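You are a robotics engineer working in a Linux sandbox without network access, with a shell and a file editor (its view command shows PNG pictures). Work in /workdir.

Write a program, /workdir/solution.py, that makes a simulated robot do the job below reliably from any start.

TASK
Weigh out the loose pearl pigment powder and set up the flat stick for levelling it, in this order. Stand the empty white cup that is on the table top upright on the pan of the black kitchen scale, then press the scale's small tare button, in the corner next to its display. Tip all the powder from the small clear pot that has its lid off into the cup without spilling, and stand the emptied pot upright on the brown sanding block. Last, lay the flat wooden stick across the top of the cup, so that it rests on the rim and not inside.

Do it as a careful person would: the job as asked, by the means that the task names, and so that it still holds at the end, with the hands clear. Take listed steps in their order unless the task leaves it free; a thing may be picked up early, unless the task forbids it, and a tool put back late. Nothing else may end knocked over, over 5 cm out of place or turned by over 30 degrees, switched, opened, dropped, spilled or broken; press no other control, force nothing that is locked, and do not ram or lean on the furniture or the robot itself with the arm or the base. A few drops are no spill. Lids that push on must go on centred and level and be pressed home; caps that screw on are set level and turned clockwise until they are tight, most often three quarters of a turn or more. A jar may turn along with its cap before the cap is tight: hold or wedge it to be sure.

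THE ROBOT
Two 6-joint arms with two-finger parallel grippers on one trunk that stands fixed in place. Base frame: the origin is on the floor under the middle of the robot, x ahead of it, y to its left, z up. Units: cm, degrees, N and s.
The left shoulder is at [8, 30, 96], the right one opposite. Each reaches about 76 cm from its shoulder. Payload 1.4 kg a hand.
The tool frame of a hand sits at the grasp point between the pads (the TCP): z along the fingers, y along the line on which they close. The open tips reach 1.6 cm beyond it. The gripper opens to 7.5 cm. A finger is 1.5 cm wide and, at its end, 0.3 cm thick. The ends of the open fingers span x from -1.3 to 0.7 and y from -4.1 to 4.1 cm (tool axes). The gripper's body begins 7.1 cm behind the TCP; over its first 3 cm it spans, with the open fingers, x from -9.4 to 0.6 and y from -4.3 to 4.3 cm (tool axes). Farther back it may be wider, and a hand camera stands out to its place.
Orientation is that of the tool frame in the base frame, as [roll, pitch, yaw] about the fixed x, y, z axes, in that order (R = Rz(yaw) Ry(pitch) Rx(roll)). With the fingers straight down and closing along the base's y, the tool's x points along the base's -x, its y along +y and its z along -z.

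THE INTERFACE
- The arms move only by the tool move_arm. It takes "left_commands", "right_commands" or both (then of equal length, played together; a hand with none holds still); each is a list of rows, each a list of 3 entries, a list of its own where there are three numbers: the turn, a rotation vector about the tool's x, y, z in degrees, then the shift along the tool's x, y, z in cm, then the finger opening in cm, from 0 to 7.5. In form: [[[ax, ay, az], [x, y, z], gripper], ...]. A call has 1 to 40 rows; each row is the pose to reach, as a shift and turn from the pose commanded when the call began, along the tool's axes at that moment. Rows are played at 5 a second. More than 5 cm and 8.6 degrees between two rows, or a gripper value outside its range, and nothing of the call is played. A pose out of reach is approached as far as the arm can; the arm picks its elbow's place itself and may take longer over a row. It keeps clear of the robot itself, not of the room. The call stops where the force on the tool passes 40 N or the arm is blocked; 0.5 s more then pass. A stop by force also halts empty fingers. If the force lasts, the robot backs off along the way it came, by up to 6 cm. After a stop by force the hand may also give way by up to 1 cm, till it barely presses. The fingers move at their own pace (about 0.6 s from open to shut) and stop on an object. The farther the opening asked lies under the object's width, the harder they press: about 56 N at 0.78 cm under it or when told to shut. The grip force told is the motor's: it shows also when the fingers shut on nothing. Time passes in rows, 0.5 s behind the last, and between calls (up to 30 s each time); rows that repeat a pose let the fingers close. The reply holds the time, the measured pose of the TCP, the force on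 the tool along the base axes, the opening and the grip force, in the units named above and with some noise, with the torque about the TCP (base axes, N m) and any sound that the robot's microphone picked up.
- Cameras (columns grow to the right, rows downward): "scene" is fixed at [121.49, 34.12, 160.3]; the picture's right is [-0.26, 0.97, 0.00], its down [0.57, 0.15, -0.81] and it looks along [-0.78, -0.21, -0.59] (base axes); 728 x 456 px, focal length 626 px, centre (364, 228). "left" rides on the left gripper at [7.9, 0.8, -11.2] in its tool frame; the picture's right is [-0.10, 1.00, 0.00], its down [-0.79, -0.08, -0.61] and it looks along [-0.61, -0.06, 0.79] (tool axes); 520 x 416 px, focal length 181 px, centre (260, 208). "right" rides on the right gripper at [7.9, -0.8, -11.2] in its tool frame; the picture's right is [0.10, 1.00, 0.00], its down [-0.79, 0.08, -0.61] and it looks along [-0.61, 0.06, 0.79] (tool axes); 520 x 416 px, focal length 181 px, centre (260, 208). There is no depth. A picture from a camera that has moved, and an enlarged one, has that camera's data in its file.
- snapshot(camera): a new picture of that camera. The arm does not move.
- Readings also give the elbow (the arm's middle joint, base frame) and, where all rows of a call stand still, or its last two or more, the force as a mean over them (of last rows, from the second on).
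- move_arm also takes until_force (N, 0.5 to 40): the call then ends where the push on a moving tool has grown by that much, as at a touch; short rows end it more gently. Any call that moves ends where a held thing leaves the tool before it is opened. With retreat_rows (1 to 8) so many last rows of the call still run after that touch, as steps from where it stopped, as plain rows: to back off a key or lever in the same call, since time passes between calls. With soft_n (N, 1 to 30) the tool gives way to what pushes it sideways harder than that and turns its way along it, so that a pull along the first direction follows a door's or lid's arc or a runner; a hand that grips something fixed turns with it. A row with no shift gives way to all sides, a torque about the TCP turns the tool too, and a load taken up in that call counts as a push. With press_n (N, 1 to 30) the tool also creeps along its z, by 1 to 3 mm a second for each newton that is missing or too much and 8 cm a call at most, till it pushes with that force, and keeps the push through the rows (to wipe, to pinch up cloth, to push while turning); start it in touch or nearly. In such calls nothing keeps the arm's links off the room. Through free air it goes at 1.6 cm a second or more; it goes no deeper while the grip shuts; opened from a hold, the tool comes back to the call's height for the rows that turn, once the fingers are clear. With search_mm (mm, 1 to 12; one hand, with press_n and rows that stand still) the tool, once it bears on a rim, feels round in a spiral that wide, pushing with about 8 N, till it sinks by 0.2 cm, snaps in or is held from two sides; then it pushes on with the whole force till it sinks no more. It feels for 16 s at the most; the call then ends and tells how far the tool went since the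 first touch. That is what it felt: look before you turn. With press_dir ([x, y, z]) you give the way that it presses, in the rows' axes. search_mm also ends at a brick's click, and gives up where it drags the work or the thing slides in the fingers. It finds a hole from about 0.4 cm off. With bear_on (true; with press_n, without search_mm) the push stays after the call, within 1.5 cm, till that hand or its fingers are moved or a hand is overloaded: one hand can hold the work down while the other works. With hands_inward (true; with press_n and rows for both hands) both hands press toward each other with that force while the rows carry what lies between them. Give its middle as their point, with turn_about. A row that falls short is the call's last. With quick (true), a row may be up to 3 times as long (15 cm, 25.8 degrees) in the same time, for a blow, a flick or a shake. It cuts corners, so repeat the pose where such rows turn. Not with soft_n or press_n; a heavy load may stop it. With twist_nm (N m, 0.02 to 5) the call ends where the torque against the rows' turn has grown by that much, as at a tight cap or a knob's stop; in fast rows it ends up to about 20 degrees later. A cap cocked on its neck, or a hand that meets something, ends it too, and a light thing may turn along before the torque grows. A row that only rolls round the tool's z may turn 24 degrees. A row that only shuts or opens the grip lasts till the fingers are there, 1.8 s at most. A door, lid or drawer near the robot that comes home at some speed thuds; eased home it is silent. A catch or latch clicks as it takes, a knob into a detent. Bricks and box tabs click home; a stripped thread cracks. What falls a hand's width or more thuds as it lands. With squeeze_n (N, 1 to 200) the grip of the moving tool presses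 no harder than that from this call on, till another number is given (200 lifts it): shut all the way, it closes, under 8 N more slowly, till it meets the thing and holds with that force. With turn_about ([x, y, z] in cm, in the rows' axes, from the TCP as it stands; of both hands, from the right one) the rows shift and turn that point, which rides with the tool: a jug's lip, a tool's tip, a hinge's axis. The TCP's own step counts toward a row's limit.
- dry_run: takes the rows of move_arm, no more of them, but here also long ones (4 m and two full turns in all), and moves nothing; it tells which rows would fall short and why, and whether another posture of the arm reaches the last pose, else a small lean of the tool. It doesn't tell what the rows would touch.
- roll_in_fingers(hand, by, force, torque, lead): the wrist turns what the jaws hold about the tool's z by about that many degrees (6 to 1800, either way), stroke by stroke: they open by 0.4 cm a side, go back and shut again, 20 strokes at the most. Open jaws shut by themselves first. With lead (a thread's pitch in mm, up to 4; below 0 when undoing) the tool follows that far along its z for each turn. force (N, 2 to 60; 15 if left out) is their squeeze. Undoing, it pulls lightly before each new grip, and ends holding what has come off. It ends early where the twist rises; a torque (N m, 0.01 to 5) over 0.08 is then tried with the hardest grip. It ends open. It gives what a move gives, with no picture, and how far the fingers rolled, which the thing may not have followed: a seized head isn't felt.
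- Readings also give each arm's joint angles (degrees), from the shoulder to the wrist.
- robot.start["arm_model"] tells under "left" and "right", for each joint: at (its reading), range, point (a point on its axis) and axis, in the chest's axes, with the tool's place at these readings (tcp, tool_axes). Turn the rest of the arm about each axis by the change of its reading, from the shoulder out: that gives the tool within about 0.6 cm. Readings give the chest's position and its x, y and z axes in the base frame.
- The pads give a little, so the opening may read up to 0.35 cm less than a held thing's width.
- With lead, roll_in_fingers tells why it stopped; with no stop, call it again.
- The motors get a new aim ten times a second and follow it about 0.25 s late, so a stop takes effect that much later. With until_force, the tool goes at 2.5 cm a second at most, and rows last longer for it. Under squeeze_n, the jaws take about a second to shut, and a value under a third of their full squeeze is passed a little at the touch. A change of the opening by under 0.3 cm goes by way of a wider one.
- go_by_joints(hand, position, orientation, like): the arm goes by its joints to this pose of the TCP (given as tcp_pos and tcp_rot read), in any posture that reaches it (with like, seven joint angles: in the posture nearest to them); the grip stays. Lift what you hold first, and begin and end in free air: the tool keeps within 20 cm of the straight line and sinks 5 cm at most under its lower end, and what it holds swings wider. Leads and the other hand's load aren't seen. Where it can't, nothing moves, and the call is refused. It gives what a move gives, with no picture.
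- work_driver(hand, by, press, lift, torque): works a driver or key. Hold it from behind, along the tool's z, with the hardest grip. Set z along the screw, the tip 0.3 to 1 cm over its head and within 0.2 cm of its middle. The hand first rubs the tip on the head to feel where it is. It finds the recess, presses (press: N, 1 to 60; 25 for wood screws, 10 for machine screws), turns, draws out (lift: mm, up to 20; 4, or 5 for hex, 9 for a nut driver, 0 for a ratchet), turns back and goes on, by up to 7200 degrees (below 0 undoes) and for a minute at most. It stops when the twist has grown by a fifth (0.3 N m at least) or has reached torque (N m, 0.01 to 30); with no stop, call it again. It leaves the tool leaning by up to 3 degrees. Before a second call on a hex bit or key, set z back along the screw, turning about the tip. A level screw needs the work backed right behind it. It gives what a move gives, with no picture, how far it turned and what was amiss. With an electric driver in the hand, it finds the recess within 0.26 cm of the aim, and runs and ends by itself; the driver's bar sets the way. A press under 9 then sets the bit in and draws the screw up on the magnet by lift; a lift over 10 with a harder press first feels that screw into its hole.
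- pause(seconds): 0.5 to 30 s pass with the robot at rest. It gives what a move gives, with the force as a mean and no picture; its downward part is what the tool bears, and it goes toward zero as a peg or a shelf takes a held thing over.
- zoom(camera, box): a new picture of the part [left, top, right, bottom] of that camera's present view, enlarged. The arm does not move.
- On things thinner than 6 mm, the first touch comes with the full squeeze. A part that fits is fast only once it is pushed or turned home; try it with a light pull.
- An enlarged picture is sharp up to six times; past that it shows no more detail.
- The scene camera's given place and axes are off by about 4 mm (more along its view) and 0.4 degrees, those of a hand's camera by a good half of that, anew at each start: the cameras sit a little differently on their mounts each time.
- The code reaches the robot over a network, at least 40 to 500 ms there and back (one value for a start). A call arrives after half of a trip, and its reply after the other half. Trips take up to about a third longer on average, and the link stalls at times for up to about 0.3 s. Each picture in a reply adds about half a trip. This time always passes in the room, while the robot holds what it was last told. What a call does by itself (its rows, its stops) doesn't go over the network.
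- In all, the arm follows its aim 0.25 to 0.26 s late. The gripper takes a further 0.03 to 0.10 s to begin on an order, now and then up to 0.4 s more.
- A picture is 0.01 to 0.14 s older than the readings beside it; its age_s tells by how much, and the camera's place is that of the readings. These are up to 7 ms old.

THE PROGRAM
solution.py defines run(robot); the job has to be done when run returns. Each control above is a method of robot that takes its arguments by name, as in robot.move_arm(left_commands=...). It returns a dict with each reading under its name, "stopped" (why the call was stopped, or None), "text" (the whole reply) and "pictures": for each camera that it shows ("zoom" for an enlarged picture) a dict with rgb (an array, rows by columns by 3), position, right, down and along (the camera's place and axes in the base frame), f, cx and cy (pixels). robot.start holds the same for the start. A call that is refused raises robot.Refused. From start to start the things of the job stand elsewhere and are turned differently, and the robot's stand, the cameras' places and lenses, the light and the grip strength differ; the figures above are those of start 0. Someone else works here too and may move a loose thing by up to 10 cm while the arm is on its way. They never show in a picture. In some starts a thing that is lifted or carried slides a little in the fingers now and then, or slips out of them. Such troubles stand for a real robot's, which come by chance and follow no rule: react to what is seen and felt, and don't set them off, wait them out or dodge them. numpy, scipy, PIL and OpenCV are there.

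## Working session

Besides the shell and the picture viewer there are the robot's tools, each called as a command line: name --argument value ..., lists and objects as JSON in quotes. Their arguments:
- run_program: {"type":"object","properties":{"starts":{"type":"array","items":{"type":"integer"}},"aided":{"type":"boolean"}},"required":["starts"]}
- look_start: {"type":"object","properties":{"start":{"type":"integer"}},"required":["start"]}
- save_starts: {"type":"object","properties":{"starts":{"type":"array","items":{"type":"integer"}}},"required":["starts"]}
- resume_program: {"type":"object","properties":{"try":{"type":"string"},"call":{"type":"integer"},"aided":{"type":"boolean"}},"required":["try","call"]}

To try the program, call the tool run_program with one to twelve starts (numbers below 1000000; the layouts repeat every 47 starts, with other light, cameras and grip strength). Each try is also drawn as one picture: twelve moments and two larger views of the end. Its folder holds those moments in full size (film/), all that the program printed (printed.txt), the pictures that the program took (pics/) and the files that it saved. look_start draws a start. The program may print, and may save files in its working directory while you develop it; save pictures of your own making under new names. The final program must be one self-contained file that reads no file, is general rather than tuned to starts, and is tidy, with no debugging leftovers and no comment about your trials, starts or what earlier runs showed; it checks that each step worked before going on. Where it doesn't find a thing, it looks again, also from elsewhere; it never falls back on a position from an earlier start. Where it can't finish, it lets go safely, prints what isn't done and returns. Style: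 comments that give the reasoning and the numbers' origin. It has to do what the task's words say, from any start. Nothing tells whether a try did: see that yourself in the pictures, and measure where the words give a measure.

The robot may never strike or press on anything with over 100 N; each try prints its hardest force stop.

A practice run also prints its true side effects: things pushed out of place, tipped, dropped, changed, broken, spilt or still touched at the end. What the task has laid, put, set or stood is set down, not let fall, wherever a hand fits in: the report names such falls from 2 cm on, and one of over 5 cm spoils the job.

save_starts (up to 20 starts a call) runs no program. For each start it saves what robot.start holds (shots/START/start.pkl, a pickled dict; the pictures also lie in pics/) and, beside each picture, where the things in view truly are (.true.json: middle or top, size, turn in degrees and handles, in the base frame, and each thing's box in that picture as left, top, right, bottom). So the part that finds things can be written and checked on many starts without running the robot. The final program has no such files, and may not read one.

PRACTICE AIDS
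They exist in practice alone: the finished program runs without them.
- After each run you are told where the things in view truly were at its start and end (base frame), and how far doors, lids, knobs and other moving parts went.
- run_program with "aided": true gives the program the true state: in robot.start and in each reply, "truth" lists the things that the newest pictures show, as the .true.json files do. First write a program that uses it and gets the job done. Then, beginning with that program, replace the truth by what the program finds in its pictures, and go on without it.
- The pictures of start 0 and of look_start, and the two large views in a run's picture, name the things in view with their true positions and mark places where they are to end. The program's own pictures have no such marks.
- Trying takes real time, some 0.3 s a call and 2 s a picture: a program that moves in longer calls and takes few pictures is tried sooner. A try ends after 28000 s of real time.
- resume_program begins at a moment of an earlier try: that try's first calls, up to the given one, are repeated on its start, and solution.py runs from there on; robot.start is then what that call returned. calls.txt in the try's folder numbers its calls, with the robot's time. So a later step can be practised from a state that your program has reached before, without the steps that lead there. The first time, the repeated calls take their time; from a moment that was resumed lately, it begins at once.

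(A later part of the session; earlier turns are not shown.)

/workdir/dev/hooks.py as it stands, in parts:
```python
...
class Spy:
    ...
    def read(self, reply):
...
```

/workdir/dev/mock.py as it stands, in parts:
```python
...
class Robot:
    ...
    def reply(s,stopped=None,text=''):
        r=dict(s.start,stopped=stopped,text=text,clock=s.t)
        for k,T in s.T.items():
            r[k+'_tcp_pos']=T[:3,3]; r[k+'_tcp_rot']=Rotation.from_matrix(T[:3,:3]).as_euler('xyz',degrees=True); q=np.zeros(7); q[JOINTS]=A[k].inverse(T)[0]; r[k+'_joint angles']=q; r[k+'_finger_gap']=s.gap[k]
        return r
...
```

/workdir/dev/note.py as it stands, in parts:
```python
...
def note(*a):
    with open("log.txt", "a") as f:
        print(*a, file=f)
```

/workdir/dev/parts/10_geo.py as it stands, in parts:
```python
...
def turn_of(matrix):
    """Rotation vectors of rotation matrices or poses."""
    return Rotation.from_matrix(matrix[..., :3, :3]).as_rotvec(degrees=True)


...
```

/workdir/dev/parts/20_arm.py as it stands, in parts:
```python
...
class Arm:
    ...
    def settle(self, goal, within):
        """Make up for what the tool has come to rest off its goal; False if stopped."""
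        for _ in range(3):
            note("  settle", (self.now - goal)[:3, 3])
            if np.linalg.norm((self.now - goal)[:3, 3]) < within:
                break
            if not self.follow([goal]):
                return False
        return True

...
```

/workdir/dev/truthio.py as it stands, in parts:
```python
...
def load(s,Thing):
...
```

```bash
cd /workdir && python3 - <<'E'
from PIL import Image
import glob
fs=['057_left','058_zoom','064_left','065_zoom','074_left','075_zoom']
ims=[Image.open('runs/025_start89/pics/%s.png'%f).convert('RGB') for f in fs]
W,H=640,500
out=Image.new('RGB',(W*2,H*3))
for k,im in enumerate(ims):
    im.thumbnail((W,H)) if im.size[0]>W else None
    if im.size[0]<W: im=im.resize((W,int(im.size[1]*W/im.size[0])))
    out.paste(im,((k%2)*W,(k//2)*H))
out.save('dev/m0.png')
E
cat dev/parts/37_eyes.py
```

```text
class Eyes:
    """Takes the pictures and keeps `things`, the last seen pose of everything on the bench, by name."""

    def __init__(self, robot, arms):
        self.robot, self.arms, self.things = robot, arms, {}
        self.cal = Calibration(arms)
        self.size = np.array(robot.start["pictures"]["scene"]["rgb"].shape[1::-1] * 2)  # width, height, twice

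    def others(self, name=None):
        return [thing for key, thing in self.things.items() if key != name]

    def zoom(self, box):
        return self.robot.zoom(camera="scene", box=[float(b) for b in box])["pictures"]["zoom"]

    def scene_view(self, picture):
        return View(picture, lambda given: given @ self.cal.scene, self.arms)

    def whole(self):
        """All of the scene at twice the camera's resolution, which the spots and the pot's ring need."""
        return self.scene_view(mosaic([self.zoom(self.size * [i, j, i + 1, j + 1] / 2)
                                       for j in (0, 1) for i in (0, 1)]))

    def close_up(self, point, radius):
        whole = self.scene_view(self.robot.start["pictures"]["scene"])
        pixel, depth = whole.project(point)
        half = radius * whole.lens[0, 0] / depth
        pixel = pixel.clip(0, self.size[:2])
        return self.scene_view(self.zoom(np.clip(np.r_[pixel - half, pixel + half], 0, self.size)))

    def hand_view(self, arm, learn=True):
        """With `learn`, the picture also goes into the calibration, once there are three to fit."""
        picture = self.robot.snapshot(camera=arm.side)["pictures"][arm.side]
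        unread = np.linalg.inv(arm.forward(arm.q))

        def correct(given):
            return arm.now @ unread @ given @ arm.mount

        view = View(picture, correct, self.arms, arm)
        self.veil([view])
        if learn and self.cal.add(arm, view) and self.cal.count(arm) >= 3:
            self.cal.solve()
            view = View(picture, correct, self.arms, arm)
        return view

    def views(self, point, arm=None, learn=True, radius=16):
        """The hand's picture and the scene round a point. 16 cm take in a thing that was moved by 10."""
        return ([self.hand_view(arm, learn)] if arm else []) + [self.close_up(point, radius)]

    def veil(self, views, name=None):
        """Mark what the arms, and all things but the named one, hide in these views."""
        for view in views:
            view.cover(self.others(name))

    def chart(self, view):
        self.veil([view])
        self.cal.map = BenchMap(view)

    def seek(self, name, views, centre=(55, 0), radius=75, least=0.0, fallen=False):
        """Search these views, by default over all that the arms reach; True if the thing is there."""
        kind, old = name.split()[0], self.things.get(name)
        self.veil(views, name)
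        found = [search(kind, centre, radius, views, self.others(name), self.cal.map.front, lying)
                 for lying in ([False, True] if fallen and kind == "pot" else [False])]
        note("seek", name, [(t.foot, round(float(t.score), 2), t.lies) for t in found if t])
        found = [thing for thing in found if thing and thing.score > max(ENOUGH[kind], least)]
        if found:
            best = max(found, key=lambda thing: thing.score - 0.05 * thing.lies)  # it has more ways to fit by luck
            self.things[name] = best.turned_like(old) if old else best
        return bool(found)

    def fit_near(self, old, views):
        """(The thing fitted near a pose, how much higher than believed the hand must stand for that fit).

        Things stand at known heights, so they show the few millimetres that the calibration leaves open.
        """
        hand, believed, fits = views[0], views[0].frame, []
        spread = [0, 0, 4 if old.lies else 0 if old.kind in ROUND else 1.5, 0.3, 0.3, 0]
        for rise in np.linspace(-0.66, 0.66, 7) if hand.arm else [0.0]:
            hand.frame = shifted(believed, rise * UP)
            fits.append((refine(old.kind, old.frame, views, spread), rise))
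        hand.frame = believed
        return max(fits, key=lambda fit: fit[0].score - 0.2 * fit[1] ** 2)

    def look(self, name, views):
        """Look where a thing was, and round it as far as it may have been moved (10 cm, plus 2).

        True: seen; None: its place is hidden; False: gone.
        """
        old, believed = self.things[name], views[0].frame
        self.veil(views, name)
        thing, rise = self.fit_near(old, views)
        far = search(old.kind, old.foot, 12, views, self.others(name), self.cal.map.front, old.lies)
        if far:
            far, far_rise = self.fit_near(far.turned_like(old), views)
            note("far", name, far.foot, round(float(far.score), 2), "near", round(float(thing.score), 2))
            if far.score > max(min(SURE, ENOUGH[old.kind] + 0.1), thing.score + 0.08):  # clearly the better fit
                thing, rise = far, far_rise
        views[0].frame = shifted(believed, rise * UP)
        # The hand's shadow can spoil the colours, so a good outline will do too; but the pot has too little of one.
        (outline,), (shown,) = likeness(old.kind, thing.frame[None], views, colours=False)
        note("look", name, thing.foot, round(float(thing.score), 2), "outline", round(float(outline), 2), "rise", rise)
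        if thing.score < ENOUGH[old.kind] and (outline < 0.3 or old.kind == "pot"):
            views[0].frame = believed
            return None if shown < 0.45 else False
        self.things[name] = thing
        if views[0].arm:
            views[0].arm.rise += rise
        return True

    def in_hand(self, name, expected, tool, views):
        """The pose of a held thing; None if it does not show between the fingers."""
        self.veil(views, name)
        thing = search_held(name, expected, tool, views)
        note("in hand", name, thing.foot, (np.linalg.inv(expected) @ thing.frame)[:3, 3], turn_of(np.linalg.inv(expected) @ thing.frame), round(float(thing.score), 2))
        return thing if thing.score > ENOUGH[name] else None
```

View /workdir/dev/m0.png

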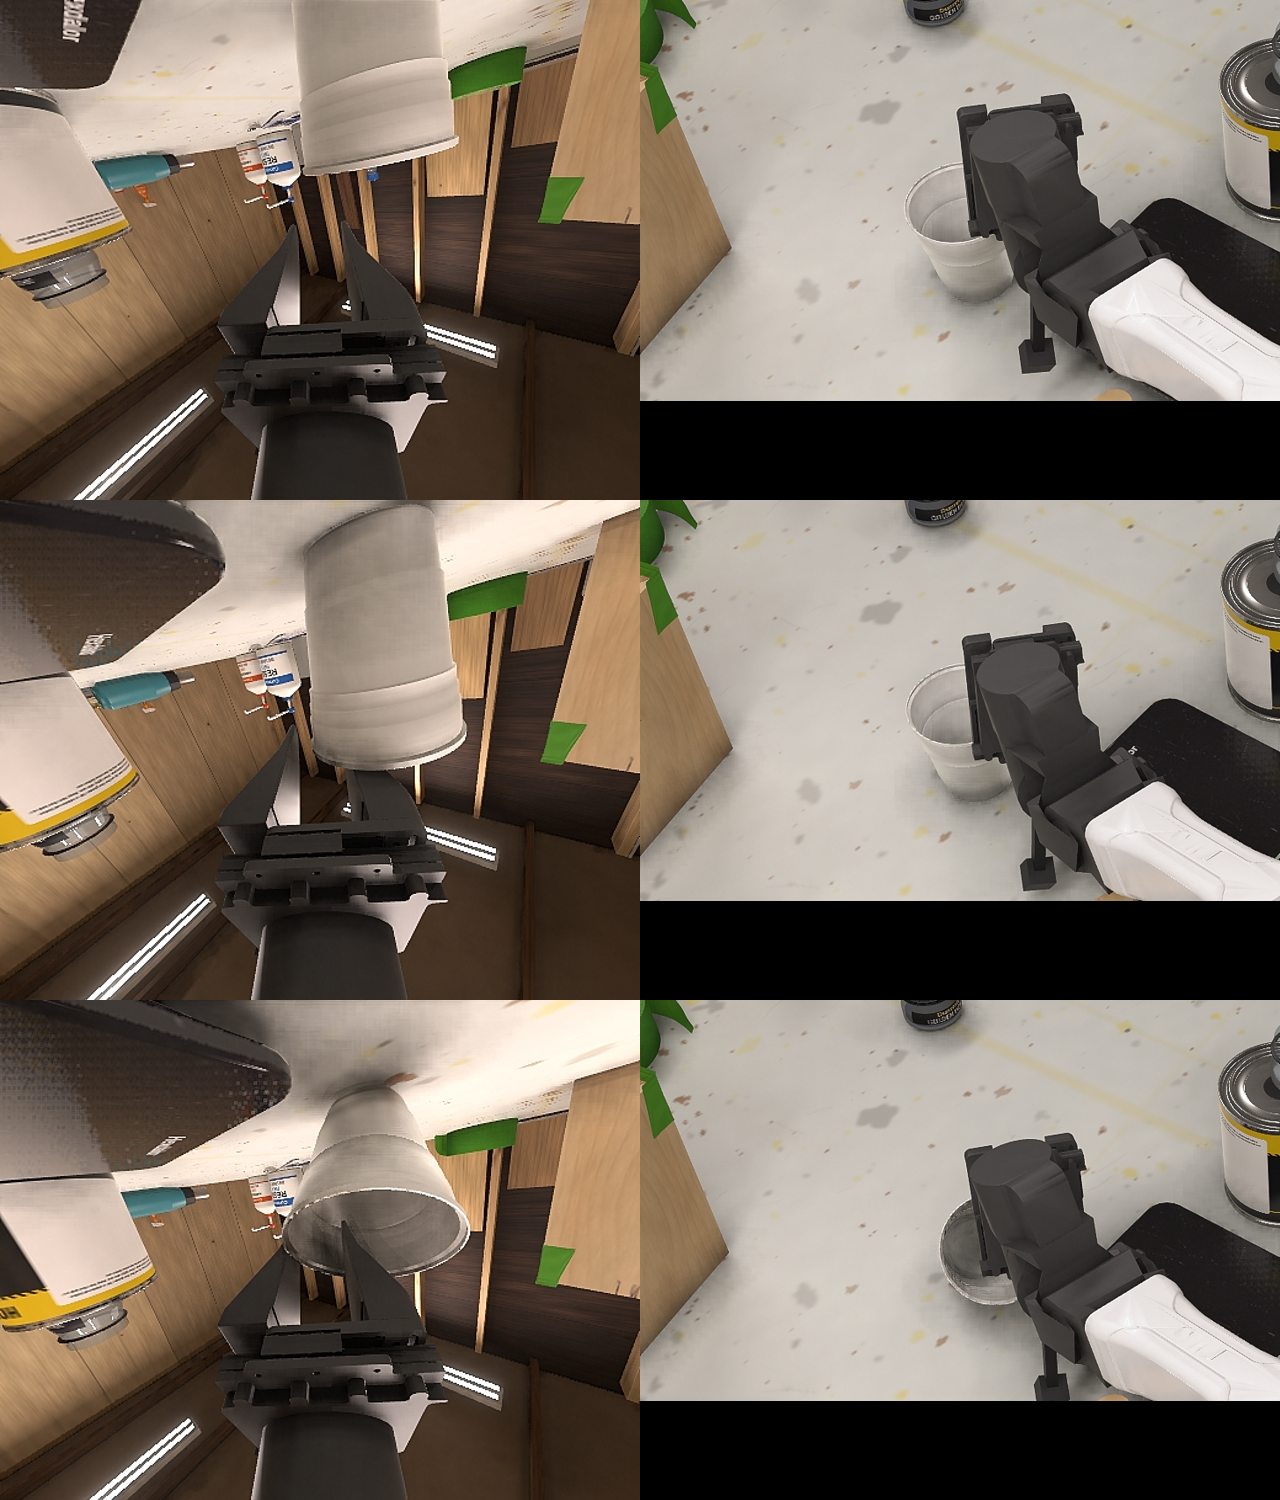

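```bash
cd /workdir && for f in 057_left 064_left 074_left; do cat runs/025_start89/pics/$f.json | tr -d ' \n'; echo; done; ls runs/025_start89/film; head -c 1500 runs/025_start89/calls.txt; python3 - <<'E'
import pickle
d=pickle.load(open('/workdir/runs/025_start89/look019.pkl','rb')) if False else None
E
cat dev/hooks* 2>/dev/null | head -120; ls dev
```

```text
{"position":[61.91,15.67,97.1],"right":[0.6223,0.7762,0.1013],"down":[-0.347,0.1576,0.9245],"along":[0.7016,-0.6105,0.3674],"f":181.1,"cx":260.0,"cy":208.0,"age_s":0.035}
{"position":[63.64,14.67,92.48],"right":[0.6165,0.7797,0.1098],"down":[-0.3588,0.1541,0.9206],"along":[0.7009,-0.6069,0.3748],"f":181.1,"cx":260.0,"cy":208.0,"age_s":0.044}
{"position":[61.29,15.56,93.47],"right":[0.6273,0.7766,0.0588],"down":[-0.2481,0.1277,0.9603],"along":[0.7382,-0.6169,0.2728],"f":181.1,"cx":260.0,"cy":208.0,"age_s":0.047}
00_0s.png
01_30s.png
02_46s.png
03_79s.png
04_99s.png
05_134s.png
06_178s.png
07_223s.png
08_265s.png
09_311s.png
10_367s.png
11_414s.png
1 1.8 s move_arm
2 6.9 s move_arm
3 7.0 s zoom
4 7.1 s zoom
5 7.2 s zoom
6 7.3 s zoom
7 21.8 s move_arm
8 21.8 s snapshot
9 25.7 s move_arm
10 25.8 s snapshot
11 29.6 s move_arm
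12 29.7 s snapshot
13 35.3 s move_arm
14 35.4 s snapshot
15 41.0 s move_arm
16 41.0 s snapshot
17 46.4 s move_arm
18 46.5 s snapshot
19 51.0 s move_arm
20 51.1 s snapshot
21 60.0 s move_arm
22 62.4 s move_arm
23 70.3 s move_arm
24 70.4 s snapshot
25 74.3 s move_arm
26 74.3 s snapshot
27 79.1 s move_arm
28 79.2 s snapshot
29 87.3 s move_arm
30 87.4 s snapshot
31 93.3 s move_arm
32 93.3 s snapshot
33 98.9 s move_arm
34 99.0 s snapshot
35 103.5 s move_arm
36 103.6 s snapshot
37 112.5 s move_arm
38 114.7 s move_arm
39 117.6 s move_arm
40 126.4 s move_arm
41 133.8 s move_arm
42 133.8 s snapshot
43 134.0 s zoom
44 136.6 s move_arm
45 137.7 s move_arm
46 138.5 s move_arm
47 139.4 s move_arm
48 140.2 s move_arm
49 140.2 s snapshot
50 140.4 s zoom
51 142.1 s move_arm
52 142.8 s move_arm
53 143.6 s move_arm
54 147.1 s move_arm
55 149.5 s move_arm
56 151.9 s move_arm
57 151.9 s snapshot
58 152.1 s zoom
59 161.7 s move_arm
60 167.3 s move_arm
61 167.4 s zoom
62 177.8 s move_arm
63 183.1 s move_arm
64 183.2 s snapshot
65 183.4 s zoom
66 193.1 s move_arm
67 198.4 s move_arm
68 198.5 s zoom
69 209.0 s move_arm
70 214.4 s move_arm
71 214.5 s snapshot
72 214.7 s zoom
73 217.1 s move_arm
74 218.3 s move_arm
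75 219.1 s move_arm
76 219.2 s snapshot
77 219.3 s zoom
78 223.1 s move_arm
79 225.1 s move_arm
80 227.5 s move_a

import pickle, zlib, traceback, time
class Spy:
    KIND = {'mixing cup':'cup','pearl pigment pot':'pot','gloss paint tin':'tin','sanding block':'block','stir stick':'stick','kitchen scale':'scale','lid':'lid'}
    def __init__(self, robot):
        self.robot, self.start, self.truth, self.n, self.clock, self.Refused = robot, robot.start, {}, 0, 0, robot.Refused
        self.read(robot.start)
    def read(self, reply):
        self.clock = reply.get("clock", self.clock)
        if "heard" in reply["text"]: note("  ", reply["text"][reply["text"].index("heard"):][:80])
        for t in reply.get("truth") or []:
            k = self.KIND.get(t["name"])
            if not k or t["centre"][0] > 88: continue
            if k == "tin": k += "L" if t["centre"][1] > self.truth.get("scale", [[0, 10]])[0][1] else "R"
            new = (np.array(t["centre"]), t["foot_top_z"], t["yaw"], t["tilt"])
            if k in self.truth and k[:3] != "tin" and (np.linalg.norm(new[0] - self.truth[k][0]) > 0.15 or abs(new[3] - self.truth[k][3]) > 1):
                note("    TRUTH", k, *new)
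            self.truth[k] = new
    def __getattr__(self, name):
        def call(**k):
            self.n += 1
            r = getattr(self.robot, name)(**k); self.read(r); return r
        return call
def hook():
    seek, in_hand, look = Eyes.seek, Eyes.in_hand, Eyes.look
    count = [0]
    def dump(self, what, name, views, args):
        count[0] += 1
        if what == "seek" and count[0] <= 16 and name != "pot": return count[0]
        spy = self.robot; t = self.things.get(name)
        V = [(v.rgb, v.frame, v.lens, np.float16(v.depth)) for v in views]
        open("look%03d.pkl" % count[0], "wb").write(zlib.compress(pickle.dumps((what, name, V, args, {n: (x.kind, x.frame) for n, x in self.things.items()}, spy.truth)), 1))
        return count[0]
    def err(self, name, t):
        T = self.robot.truth.get(name)
        return (t.foot + t.top) / 2 - T[0] if T and t else ""
    def seek2(self, name, views, *a, **k):
        r = seek(self, name, views, *a, **k)
        note("     #%d call %d t=%.0f err" % (dump(self, "seek", name, views, a), self.robot.n, self.robot.clock), err(self, name, self.things.get(name)))
        return r
    def look2(self, name, views):
        old = self.things[name].frame
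        r = look(self, name, views)
        note("     #%d call %d t=%.0f %s err" % (dump(self, "seek", name, views, (old[:3, 3], 12, old)), self.robot.n, self.robot.clock, r), err(self, name, self.things.get(name)))
        return r
    Eyes.look = look2
    def in_hand2(self, name, expected, tool, views):
        r = in_hand(self, name, expected, tool, views)
        note("     #%d call %d t=%.0f err" % (dump(self, "hand", name, views, (expected, r and r.frame, tool)), self.robot.n, self.robot.clock), err(self, name, r), "expected err", err(self, name, Thing(name, expected)))
        return r
    Eyes.seek, Eyes.in_hand = seek2, in_hand2
hook()
_run = run
def run(robot):
    try:
        _run(Spy(robot))
    except Exception:
        note(traceback.format_exc()); print(traceback.format_exc()[-300:])
    note("END cpu", time.process_time(), "MB", __import__("resource").getrusage(0).ru_maxrss // 1000)
base.py
build.sh
cal.py
col.py
dl.py
ex2.py
ex3.py
final.sh
force.py
held.py
hooks.py
job_old.py
lag.py
load.py
m0.png
m1.png
m2.png
mock.py
mont.py
note.py
ov.py
parts
parts_v1
parts_v2
parts_v3
parts_v4
pm.py
probe_views.py
reg.py
rep.py
study1.py
study2.py
study3.py
study4.py
t1.py
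t10.py
t11.py
t12.py
t13.py
t14.py
t15.py
t16.py
t17.py
t18.py
t19.py
t2.py
t3.py
t4.py
t5.py
t6.py
t7.py
t8.py
t9.py
tab.py
truthio.py
```

```bash
cd /workdir && cat dev/build.sh dev/final.sh dev/note.py && python3 - <<'E'
import re
p='dev/parts/20_arm.py'
s=open(p).read()
s=s.replace('''note("  settle", (self.now - goal)[:3, 3])''','''note("  settle", (self.now - goal)[:3, 3], turn_of(np.linalg.inv(goal) @ self.now), self.q, self.reply[self.side + "_wrist_force"], self.reply[self.side + "_ft_torque"])''')
open(p,'w').write(s)
E
sh dev/build.sh; grep -h "^plan\|^gap" runs/025_start*/log.txt | head -0; for d in runs/025_start*; do echo $d; grep -m1 -A14 "^plan" $d/log.txt | grep "plan\|settle\|gap"; done
```

```text
cd /workdir; cat dev/parts/10_geo.py dev/note.py $(ls dev/parts/*.py | grep -v 10_geo) dev/hooks.py > solution.py; python3 -c "import ast;ast.parse(open('solution.py').read())"
cd /workdir; cat dev/parts/*.py | grep -v '^ *note(' > solution.py; python3 -c "import ast;ast.parse(open('solution.py').read())"; wc -l solution.py; awk 'length>120{print FILENAME": "FNR": "length}' solution.py; python3 -m pyflakes solution.py 2>/dev/null

np.set_printoptions(linewidth=220, suppress=True, precision=2)
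def note(*a):
    with open("log.txt", "a") as f:
        print(*a, file=f)
runs/025_start75
plan 22.86994312402923 left of 16
  settle [-0.06 -0.04  0.  ]
  settle [ 0.   -0.49  0.22]
  settle [ 0.18 -0.08 -0.19]
gap 1.16
runs/025_start76
plan 20.888457582563618 left of 21
  settle [0.04 0.03 0.06]
  settle [ 0.05 -0.1   0.06]
gap 0.95
runs/025_start77
plan 22.980674668024 left of 11
  settle [0.   0.04 0.04]
  settle [ 0.   -0.01  0.04]
gap 1.09
runs/025_start78
plan 20.63104610449824 left of 41
  settle [ 0.13 -0.11  0.26]
  settle [-0.01  0.02 -0.46]
  settle [-0.05 -0.07 -0.7 ]
  settle [-0.04  0.1   0.38]
  settle [ 0.07 -0.06  0.1 ]
gap 0.91
runs/025_start79
plan 22.160577856218755 left of 19
  settle [-0.08 -0.02 -0.03]
  settle [ 0.04 -0.34  0.19]
  settle [ 0.1  -0.06 -0.41]
  settle [-0.07 -0.02 -0.57]
gap 0.7
runs/025_start83
plan 20.516990144335942 left of 23
  settle [-0.06 -0.04 -0.11]
  settle [-0.18 -0.04  0.11]
gap 0.86
runs/025_start87
plan 18.9837141149659 left of 22
  settle [ 0.08  0.   -0.18]
  settle [0.07 0.06 0.04]
gap 0.71
runs/025_start89
plan 31.03529061984112 left of 4
  settle [ 0.09 -0.07  0.74]
  settle [ 0.13 -0.13  0.73]
  settle [ 0.17 -0.05  0.48]
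  settle [0.06 0.41 0.41]
  settle [0.03 0.28 0.4 ]
  settle [-0.   -0.01  0.41]
runs/025_start90
plan 17.389607529860328 left of 32
  settle [-0.11 -0.05 -0.26]
  settle [ 0.1  -0.03 -0.5 ]
  settle [-0.05 -0.01 -0.19]
  settle [-0.04 -0.15 -0.19]
gap 0.61
```

run_program --starts '[89]' --aided true

```text
start 89: the program ran to its end; ended at 436 s after 181 calls; force stops 0; side effects: mixing cup tipped; picture: runs/026_start89/film.png
truly, at the start (base frame, cm): mixing cup middle [74.6, 9.6, 94.7], turned -27.0 degrees; kitchen scale pan top [57.8, 2.8, 91.8], turned -90.0 degrees; kitchen scale tare button middle [47.4, -2.7, 91.9], slid to -0.0 (shut 0.0, open 0.2); pearl pigment pot middle [59.0, -15.9, 104.0], turned -86.0 degrees; sanding block middle [49.1, -30.4, 91.5], turned 131.0 degrees; stir stick middle [53.0, 27.8, 101.9], turned -105.0 degrees; lid middle [47.0, -14.2, 90.5], turned -90.0 degrees; gloss paint tin middle [53.0, 27.8, 95.9], turned -90.0 degrees; mixing drawer middle [61.5, -36.8, 76.5], slid to 0.0 (shut 0.0, open 38.0); gloss paint tin middle [60.0, -14.2, 95.9], turned -90.0 degrees; glove drawer middle [61.4, 14.5, 76.5], slid to 0.0 (shut 0.0, open 38.0); kitchen scale middle [56.0, 2.8, 90.9], turned -90.0 degrees
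truly, at the end (base frame, cm): mixing cup middle [75.7, 13.7, 93.5], turned 28.0 degrees; kitchen scale pan top [57.8, 2.8, 91.8], turned -90.0 degrees; kitchen scale tare button middle [47.4, -2.7, 91.9], slid to -0.0 (shut 0.0, open 0.2); pearl pigment pot middle [59.0, -15.9, 104.0], turned -86.0 degrees; sanding block middle [49.1, -30.4, 91.5], turned 131.0 degrees; stir stick middle [53.0, 27.8, 101.9], turned -105.0 degrees
truly, parts that move: kitchen scale tare button slides from 0 (shut) to 2 (open) mm: -0 at the start, -0 to -0 on the way, -0 at the end; mixing drawer slides from 0 (shut) to 380 (open) mm: 0 at the start, 0 to 0 on the way, 0 at the end; glove drawer slides from 0 (shut) to 380 (open) mm: 0 at the start, 0 to 0 on the way, 0 at the end
Stopped: the cup could not be picked up. Not done: standing the cup on the scale, pressing tare, tipping the powder into the cup, standing the pot on the block, laying the stick across the cup, the last check.
```

```bash
cd /workdir && grep -m1 -A40 "^plan" runs/026_start89/log.txt | cut -c1-220
```

```text
plan 30.8665352492346 left of 4
route left [0.   2.97] [22.92  2.97]
no match left
far cup [75.56  6.97 90.  ] 0.32 near 0.32
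look cup [75.56  6.97 90.  ] 0.32 outline 0.32 rise 0.21999999999999997
     #17 call 43 t=133 True err [ 0.96 -2.63  0.05]
    TRUTH cup [74.8  9.5 94.7] [90.0, 99.5] -27.0 0
  settle [0.21 0.02 1.04] [-0.14 -1.16  0.56] [14.97 60.33 45.44  0.5  69.01 -7.  ] [4.5, -1.3, 2.6] [0.03, 0.15, -0.01]
  settle [ 0.16 -0.07  0.87] [-0.29 -1.57  0.7 ] [15.09 60.   46.86 -1.05 69.19 -6.96] [5.2, -0.7, 3.8] [0.09, 0.12, 0.01]
  settle [ 0.14 -0.09  0.7 ] [-0.28 -1.47  0.71] [15.12 60.   47.15 -1.24 69.24 -6.99] [-4.8, 2.5, 1.2] [0.05, -0.12, -0.01]
far cup [75.64  6.63 90.  ] 0.3 near 0.3
look cup [75.64  6.63 90.  ] 0.3 outline 0.3 rise 0.0
     #18 call 50 t=139 True err [ 0.84 -2.87  0.05]
  settle [0.05 0.3  0.63] [-0.19 -0.55  0.26] [15.1 60.5 45.5  0.9 69.3 -6.9] [-14.2, 3.7, 1.7] [0.02, -0.1, 0.01]
  settle [0.   0.16 0.6 ] [-0.11 -0.54 -0.02] [15.2  60.57 45.41  0.94 69.33 -6.61] [-1.1, 1.7, 3.8] [0.15, -0.01, -0.01]
  settle [0.08 0.03 0.43] [-0.14 -0.45  0.25] [15.34 61.07 44.77  1.16 69.51 -6.87] [-10.7, 3.3, 3.4] [0.05, -0.01, 0.06]
    TRUTH cup [74.3  9.5 95.1] [89.5, 100.7] -25.0 11
gap 1.42
    TRUTH cup [73.8  9.4 95.2] [89.0, 101.3] -26.0 17
    TRUTH cup [72.1  9.8 95.2] [88.7, 101.7] -23.0 41
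far cup [79.45  4.76 90.  ] 0.09 near 0.1
look cup [75.24  7.36 90.  ] 0.1 outline 0.13 rise -0.66
     #19 call 58 t=150 False err [ 3.54 -3.17 -0.45]
route left [0.   0.58] [-1.6 22.8]
    TRUTH cup [75.7 13.7 93.5] [87.0, 99.9] 28.0 81
far cup [72.64 16.32 90.  ] 0.21 near 0.01
look cup [72.64 16.32 90.  ] 0.21 outline 0.21 rise 0.0
     #20 call 61 t=165 False err [-0.06 -7.07  1.25]
seek cup [(array([72.61, 16.3 , 90.  ]), 0.22, np.False_)]
     #21 call 65 t=165 err [-3.09  2.6   1.25]
plan 23.540135312852097 left of 13
route left [0.2  1.88] [22.4   1.88]
no match left
far cup [62.9  22.09 90.  ] 0.13 near -0.12
look cup [72.66 16.48 90.  ] -0.12 outline 0.07 rise 0.44000000000000006
     #22 call 69 t=184 False err [-3.09  2.6   1.25]
route left [0.15 1.74] [ 1.64 22.58]
far cup [72.66 16.32 90.  ] 0.21 near 0.21
look cup [72.66 16.32 90.  ] 0.21 outline 0.21 rise 0.0
     #23 call 72 t=196 False err [-3.09  2.6   1.25]
seek cup [(array([72.6 , 16.33, 90.  ]), 0.22, np.False_)]
```

```bash
cd /workdir && cat dev/dl.py && python3 dev/dl.py 026_start89:17 026_start89:18 && cat dev/parts/30_cal.py
```

```text
# show dumped looks: python3 dev/dl.py RUN:N RUN:N ...
exec(open('/workdir/dev/load.py').read())
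import zlib
def dumped(run,n):
    d=glob.glob(f'/workdir/runs/{run}')[0]
    what,name,V,args,things,tr=pickle.loads(zlib.decompress(open(f'{d}/look{int(n):03d}.pkl','rb').read()))
    views=[]
    for rgb,frame,lens,depth in V:
        v=View.__new__(View); v.arm=rgb.shape[:2]==(416,520); v.shape=rgb.shape[:2]; v.frame=v.given=frame; v.lens=lens; v.rgb=rgb; v.colour=np.float32(rgb)/200; v.depth=np.float32(depth); v.maps={}
        views.append(v)
    return what,name,views,args,{k:Thing(*t) for k,t in things.items()},tr
if __name__=='__main__':
    ims=[];lab=[]
    for a in sys.argv[1:]:
        if a.startswith('-'): continue
        r,n=a.split(':'); what,name,views,args,things,tr=dumped(r,n)
        for v in views:
            im=np.ascontiguousarray(v.rgb[...,::-1]).copy()
            if '-h' in sys.argv: im[v.hidden]=im[v.hidden]*0.7+np.array([60,0,0])
            t=things.get(name)
            if what=='hand': t=Thing(t.kind,args[1] if args[1] is not None else args[0])
            if t and '-n' not in sys.argv: draw(im,v,t)
            if im.shape[1]>600 and im.shape[1]<800: im=im[:,79:649]
            ims.append(cv2.resize(im,(570,456))); lab.append(a+' '+name)
    mont(ims,min(len(ims),2 if len(ims)<=4 else 3 if len(ims)==6 and '-3' in sys.argv else 2),'/workdir/dev/m0.png',lab)


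# ------------------------------------------------------------------------------------------------- calibration
# The hands are 2 to 6 degrees off their readings, which makes centimetres at the fingertips. The paint spots
# on the bench serve as a target: the scene camera maps them, and each hand picture that is matched to this map
# tells where that hand truly is.


def speckles(rgb, size):
    """How much darker each pixel is than its surroundings; brown and yellow spots are darkest in blue."""
    blue = cv2.GaussianBlur(rgb[..., 2], (0, 0), 0.6)
    return np.clip(1 - blue / (cv2.medianBlur(blue, size) + 1.0), -0.05, 0.3).astype(np.float32)


def bare_bench(rgb, valid, size, margin):
    """The pixels that lie well inside light and nearly colourless areas."""
    smooth = cv2.medianBlur(rgb, size).astype(np.float32)
    value = smooth.max(2)
    pale = valid & (value > 0.55 * np.percentile(value[valid], 85)) & (value - smooth.min(2) < 0.22 * value)
    return cv2.erode(pale.astype(np.uint8), np.ones((margin, margin))) > 0


def peak_offset(before, at, after):
    """Where the parabola through three neighbouring values has its top."""
    return 0.5 * (before - after) / (before - 2 * at + after - 1e-9)


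class BenchMap:
    """A plan of the spots, rows along x and columns along y, over all of the bench that the hands can see."""

    CORNER, SIZE = np.array([25.0, -85.0, BENCH]), (1130, 600)
    CELL = 0.15  # about one pixel of a hand camera at 30 cm

    def __init__(self, view):
        self.source = view.frame
        warp, flags = self.homography(view), cv2.INTER_LINEAR | cv2.WARP_INVERSE_MAP
        flat = cv2.warpPerspective(view.rgb, warp, self.SIZE, flags=flags, borderMode=cv2.BORDER_REPLICATE)
        seen = cv2.warpPerspective(np.float32(~view.hidden), warp, self.SIZE, flags=flags) > 0.5
        self.valid = bare_bench(flat, seen, 21, 13)
        self.spots = speckles(flat, 25) * self.valid
        # The bench's near edge: the first row with some bench in it, less the margin that `bare_bench` cut off.
        self.front = self.CORNER[0] + self.CELL * np.argmax(self.valid.mean(1) > 0.15) - 1.5

    def homography(self, view):
        """From the plan's pixels to the picture's."""
        plan = np.column_stack([(0, self.CELL, 0), (self.CELL, 0, 0), self.CORNER - view.eye])
        return view.lens @ view.frame[:3, :3].T @ plan

    def scores(self, view, spots, reach, half, blur):
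        """Pixels where spots are expected, and how well the patch round each fits at every shift within `reach`."""
        size, warp = view.shape[::-1], self.homography(view)
        doubled = np.array([[2, 0, 0.5], [0, 2, 0.5], [0, 0, 1]]) @ warp  # drawn large and shrunk, against aliasing
        drawn = cv2.resize(cv2.warpPerspective(self.spots, doubled, (2 * size[0], 2 * size[1])), size,
                           interpolation=cv2.INTER_AREA)
        rays = view.rays(np.indices(size).T)
        valid = cv2.warpPerspective(np.uint8(self.valid), warp, size, flags=cv2.INTER_NEAREST) > 0
        valid &= (rays[..., 2] < -0.22 * np.linalg.norm(rays, axis=2)) & ~view.hidden  # grazing rays smear spots
        expected = cv2.GaussianBlur(drawn * valid, (0, 0), blur)
        seen = np.pad(cv2.GaussianBlur(spots, (0, 0), blur), reach)
        seen += np.random.default_rng(0).normal(0, 0.002, seen.shape).astype(np.float32)  # blank patches score 0
        valid[:half], valid[-half:], valid[:, :half], valid[:, -half:] = 0, 0, 0, 0
        corners = cv2.goodFeaturesToTrack(expected, 160, 0.01, 10, mask=np.uint8(valid), blockSize=7)
        corners = np.zeros((0, 2), int) if corners is None else corners.reshape(-1, 2).astype(int)
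        maps = [cv2.matchTemplate(seen[v - half:v + half + 2 * reach + 1, u - half:u + half + 2 * reach + 1],
                                  expected[v - half:v + half + 1, u - half:u + half + 1], cv2.TM_CCOEFF_NORMED)
                for u, v in corners]
        return corners, np.array(maps)

    def align_roughly(self, view, spots):
        """Turn view.frame by the turn under 10 degrees (40 pixels) on which most patches agree."""
        corners, maps = self.scores(view, spots, 40, 20, 1.6)
        if len(corners):
            votes = np.clip([cv2.dilate(m, np.ones((5, 5))) - 0.3 for m in maps], 0, 1) ** 2
            turns = grid(*[np.arange(-9.6, 10, 0.8)] * 3)
            turns = turn(turns[np.linalg.norm(turns, axis=1) < 10])
            p = view.rays(corners) @ view.frame[:3, :3] @ turns @ view.lens.T
            at = np.round(p[..., :2] / p[..., 2:] - corners + 40).astype(int)
            inside, at = ((at >= 0) & (at <= 80)).all(2), at.clip(0, 80)
            total = (votes[np.arange(len(corners)), at[..., 1], at[..., 0]] * inside).sum(1)
            view.frame = view.frame @ pose(turns[total.argmax()])

    def match(self, view, rough):
        """(Spots of the map, the pixels that show them), or None; moves view.frame to fit."""
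        downward = (view.rays(np.indices(view.shape[::-1]).T)[..., 2] < -0.1) & ~view.hidden
        if downward.mean() < 0.05:
            return None
        spots, expected_eye = speckles(view.rgb, 19) * bare_bench(view.rgb, downward, 15, 9), view.eye
        if rough:
            self.align_roughly(view, spots)
        for reach, half, blur in [(8, 14, 1.0), (3, 12, 0.7), (2, 12, 0.7)]:
            points, pixels = [], []
            for corner, m in zip(*self.scores(view, spots, reach, half, blur)):
                v, u = np.unravel_index(m.argmax(), m.shape)
                if m[v, u] > 0.55 and min(u, v) > 0 and max(u, v) < 2 * reach:
                    fine = u + peak_offset(*m[v, u - 1:u + 2]), v + peak_offset(*m[v - 1:v + 2, u])
                    points.append(view.on_bench(corner))
                    pixels.append(corner + fine - reach)
            if len(points) < 10:  # too few to outvote a false match in a pose of six unknowns
                return None
            points, pixels = np.array(points), np.array(pixels)

            def misfit(x):
                frame = view.frame @ nudge(x)
                return np.r_[(view.project(points, frame)[0] - pixels).ravel(), (frame[:3, 3] - expected_eye) / 2]

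            fit = least_squares(misfit, np.zeros(6), loss="cauchy", f_scale=1.0 if reach > 4 else 0.4)
            view.frame = view.frame @ nudge(fit.x)
        good = np.linalg.norm(fit.fun[:-3].reshape(-1, 2), axis=1) < 0.8  # a true match is good to under a pixel
        return (points[good], pixels[good]) if good.sum() >= 10 and good.mean() > 0.6 else None


class Calibration:
    """The errors of the scene camera and of both arms, fitted to all matched hand pictures so far."""

    # How large each error is likely to be, after the robot's description. The scene camera: 0.4 degrees and
    # 4 mm, more along its view. An arm: the joints' zeros (degrees, mostly in the light wrist), their give
    # (degrees per cm of lever), and its camera's seat, a good half of the scene camera's error.
    SCENE = [0.4, 0.4, 0.4, 0.4, 0.4, 0.8]
    ARM = [0.6, 0.6, 0.8, 3, 3, 3] + [0.001, 0.012, 0.012, 0.03, 0.03, 0.01] + [0.25] * 3 + [0.2, 0.2, 0.3]

    def __init__(self, arms):
        self.arms, self.map, self.records, self.scene = arms, None, [], np.eye(4)
        self.spread = np.array(self.SCENE + self.ARM * len(arms))
        self.x = np.zeros(len(self.spread))

    def adopt(self, x):
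        x = x * self.spread
        self.scene = nudge(x[:6])
        for arm, part in zip(self.arms, x[6:].reshape(len(self.arms), -1)):
            arm.offset, arm.sag, arm.mount, arm.rise = part[:6], part[6:12], nudge(part[12:]), 0.0

    def count(self, arm):
        return sum(record["arm"] is arm for record in self.records)

    def add(self, arm, view):
        """Keep a hand's picture for the fit; False if it cannot be matched to the bench."""
        q, believed = arm.q, view.frame
        matched = self.map.match(view, rough=self.count(arm) < 4)
        found, view.frame = view.frame, believed
        if matched is None:
            note("no match", arm.side)
            return False
        points, pixels = matched
        # A picture weighs by how firmly its spots, each good to 0.4 pixels, fix the camera's pose; but never as
        # better than 0.12 degrees and 0.7 mm, since the joints have some play that no model follows.
        base = view.project(points, found)[0]
        slope = np.transpose([(view.project(points, found @ nudge(d))[0] - base).ravel() / 0.01
                              for d in 0.01 * np.eye(6)])
        doubt = 0.4 ** 2 * np.linalg.inv(slope.T @ slope) + np.diag([0.12] * 3 + [0.07] * 3) ** 2
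        source = self.map.source
        self.records.append({"arm": arm, "q": q, "view": view, "seat": np.linalg.inv(arm.forward(q)) @ view.given,
                             "rays": (points - source[:3, 3]) @ source[:3, :3], "pixels": pixels,
                             "weights": np.linalg.inv(np.linalg.cholesky(doubt)) @ np.linalg.pinv(slope)})
        return True

    def misfits(self, x):
        self.adopt(x)
        scene, out = self.map.source @ self.scene, []
        for arm in self.arms:
            records = [r for r in self.records if r["arm"] is arm]
            tools = arm.true_pose(np.array([r["q"] for r in records])) if records else []
            for record, tool in zip(records, tools):
                rays = record["rays"] @ scene[:3, :3].T
                points = scene[:3, 3] + rays * ((BENCH - scene[2, 3]) / rays[:, 2:])
                pixels = record["view"].project(points, tool @ record["seat"] @ arm.mount)[0]
                out.append(record["weights"] @ (pixels - record["pixels"]).ravel())
        return np.concatenate(out + [x])

    def solve(self):
        fit = least_squares(self.misfits, self.x, loss="soft_l1", f_scale=2.0, ftol=1e-3)
        self.x = fit.x
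        self.adopt(self.x)
        note("cal", [len(r["pixels"]) for r in self.records], np.linalg.norm(fit.fun[:-len(self.x)].reshape(-1, 6), axis=1))
```

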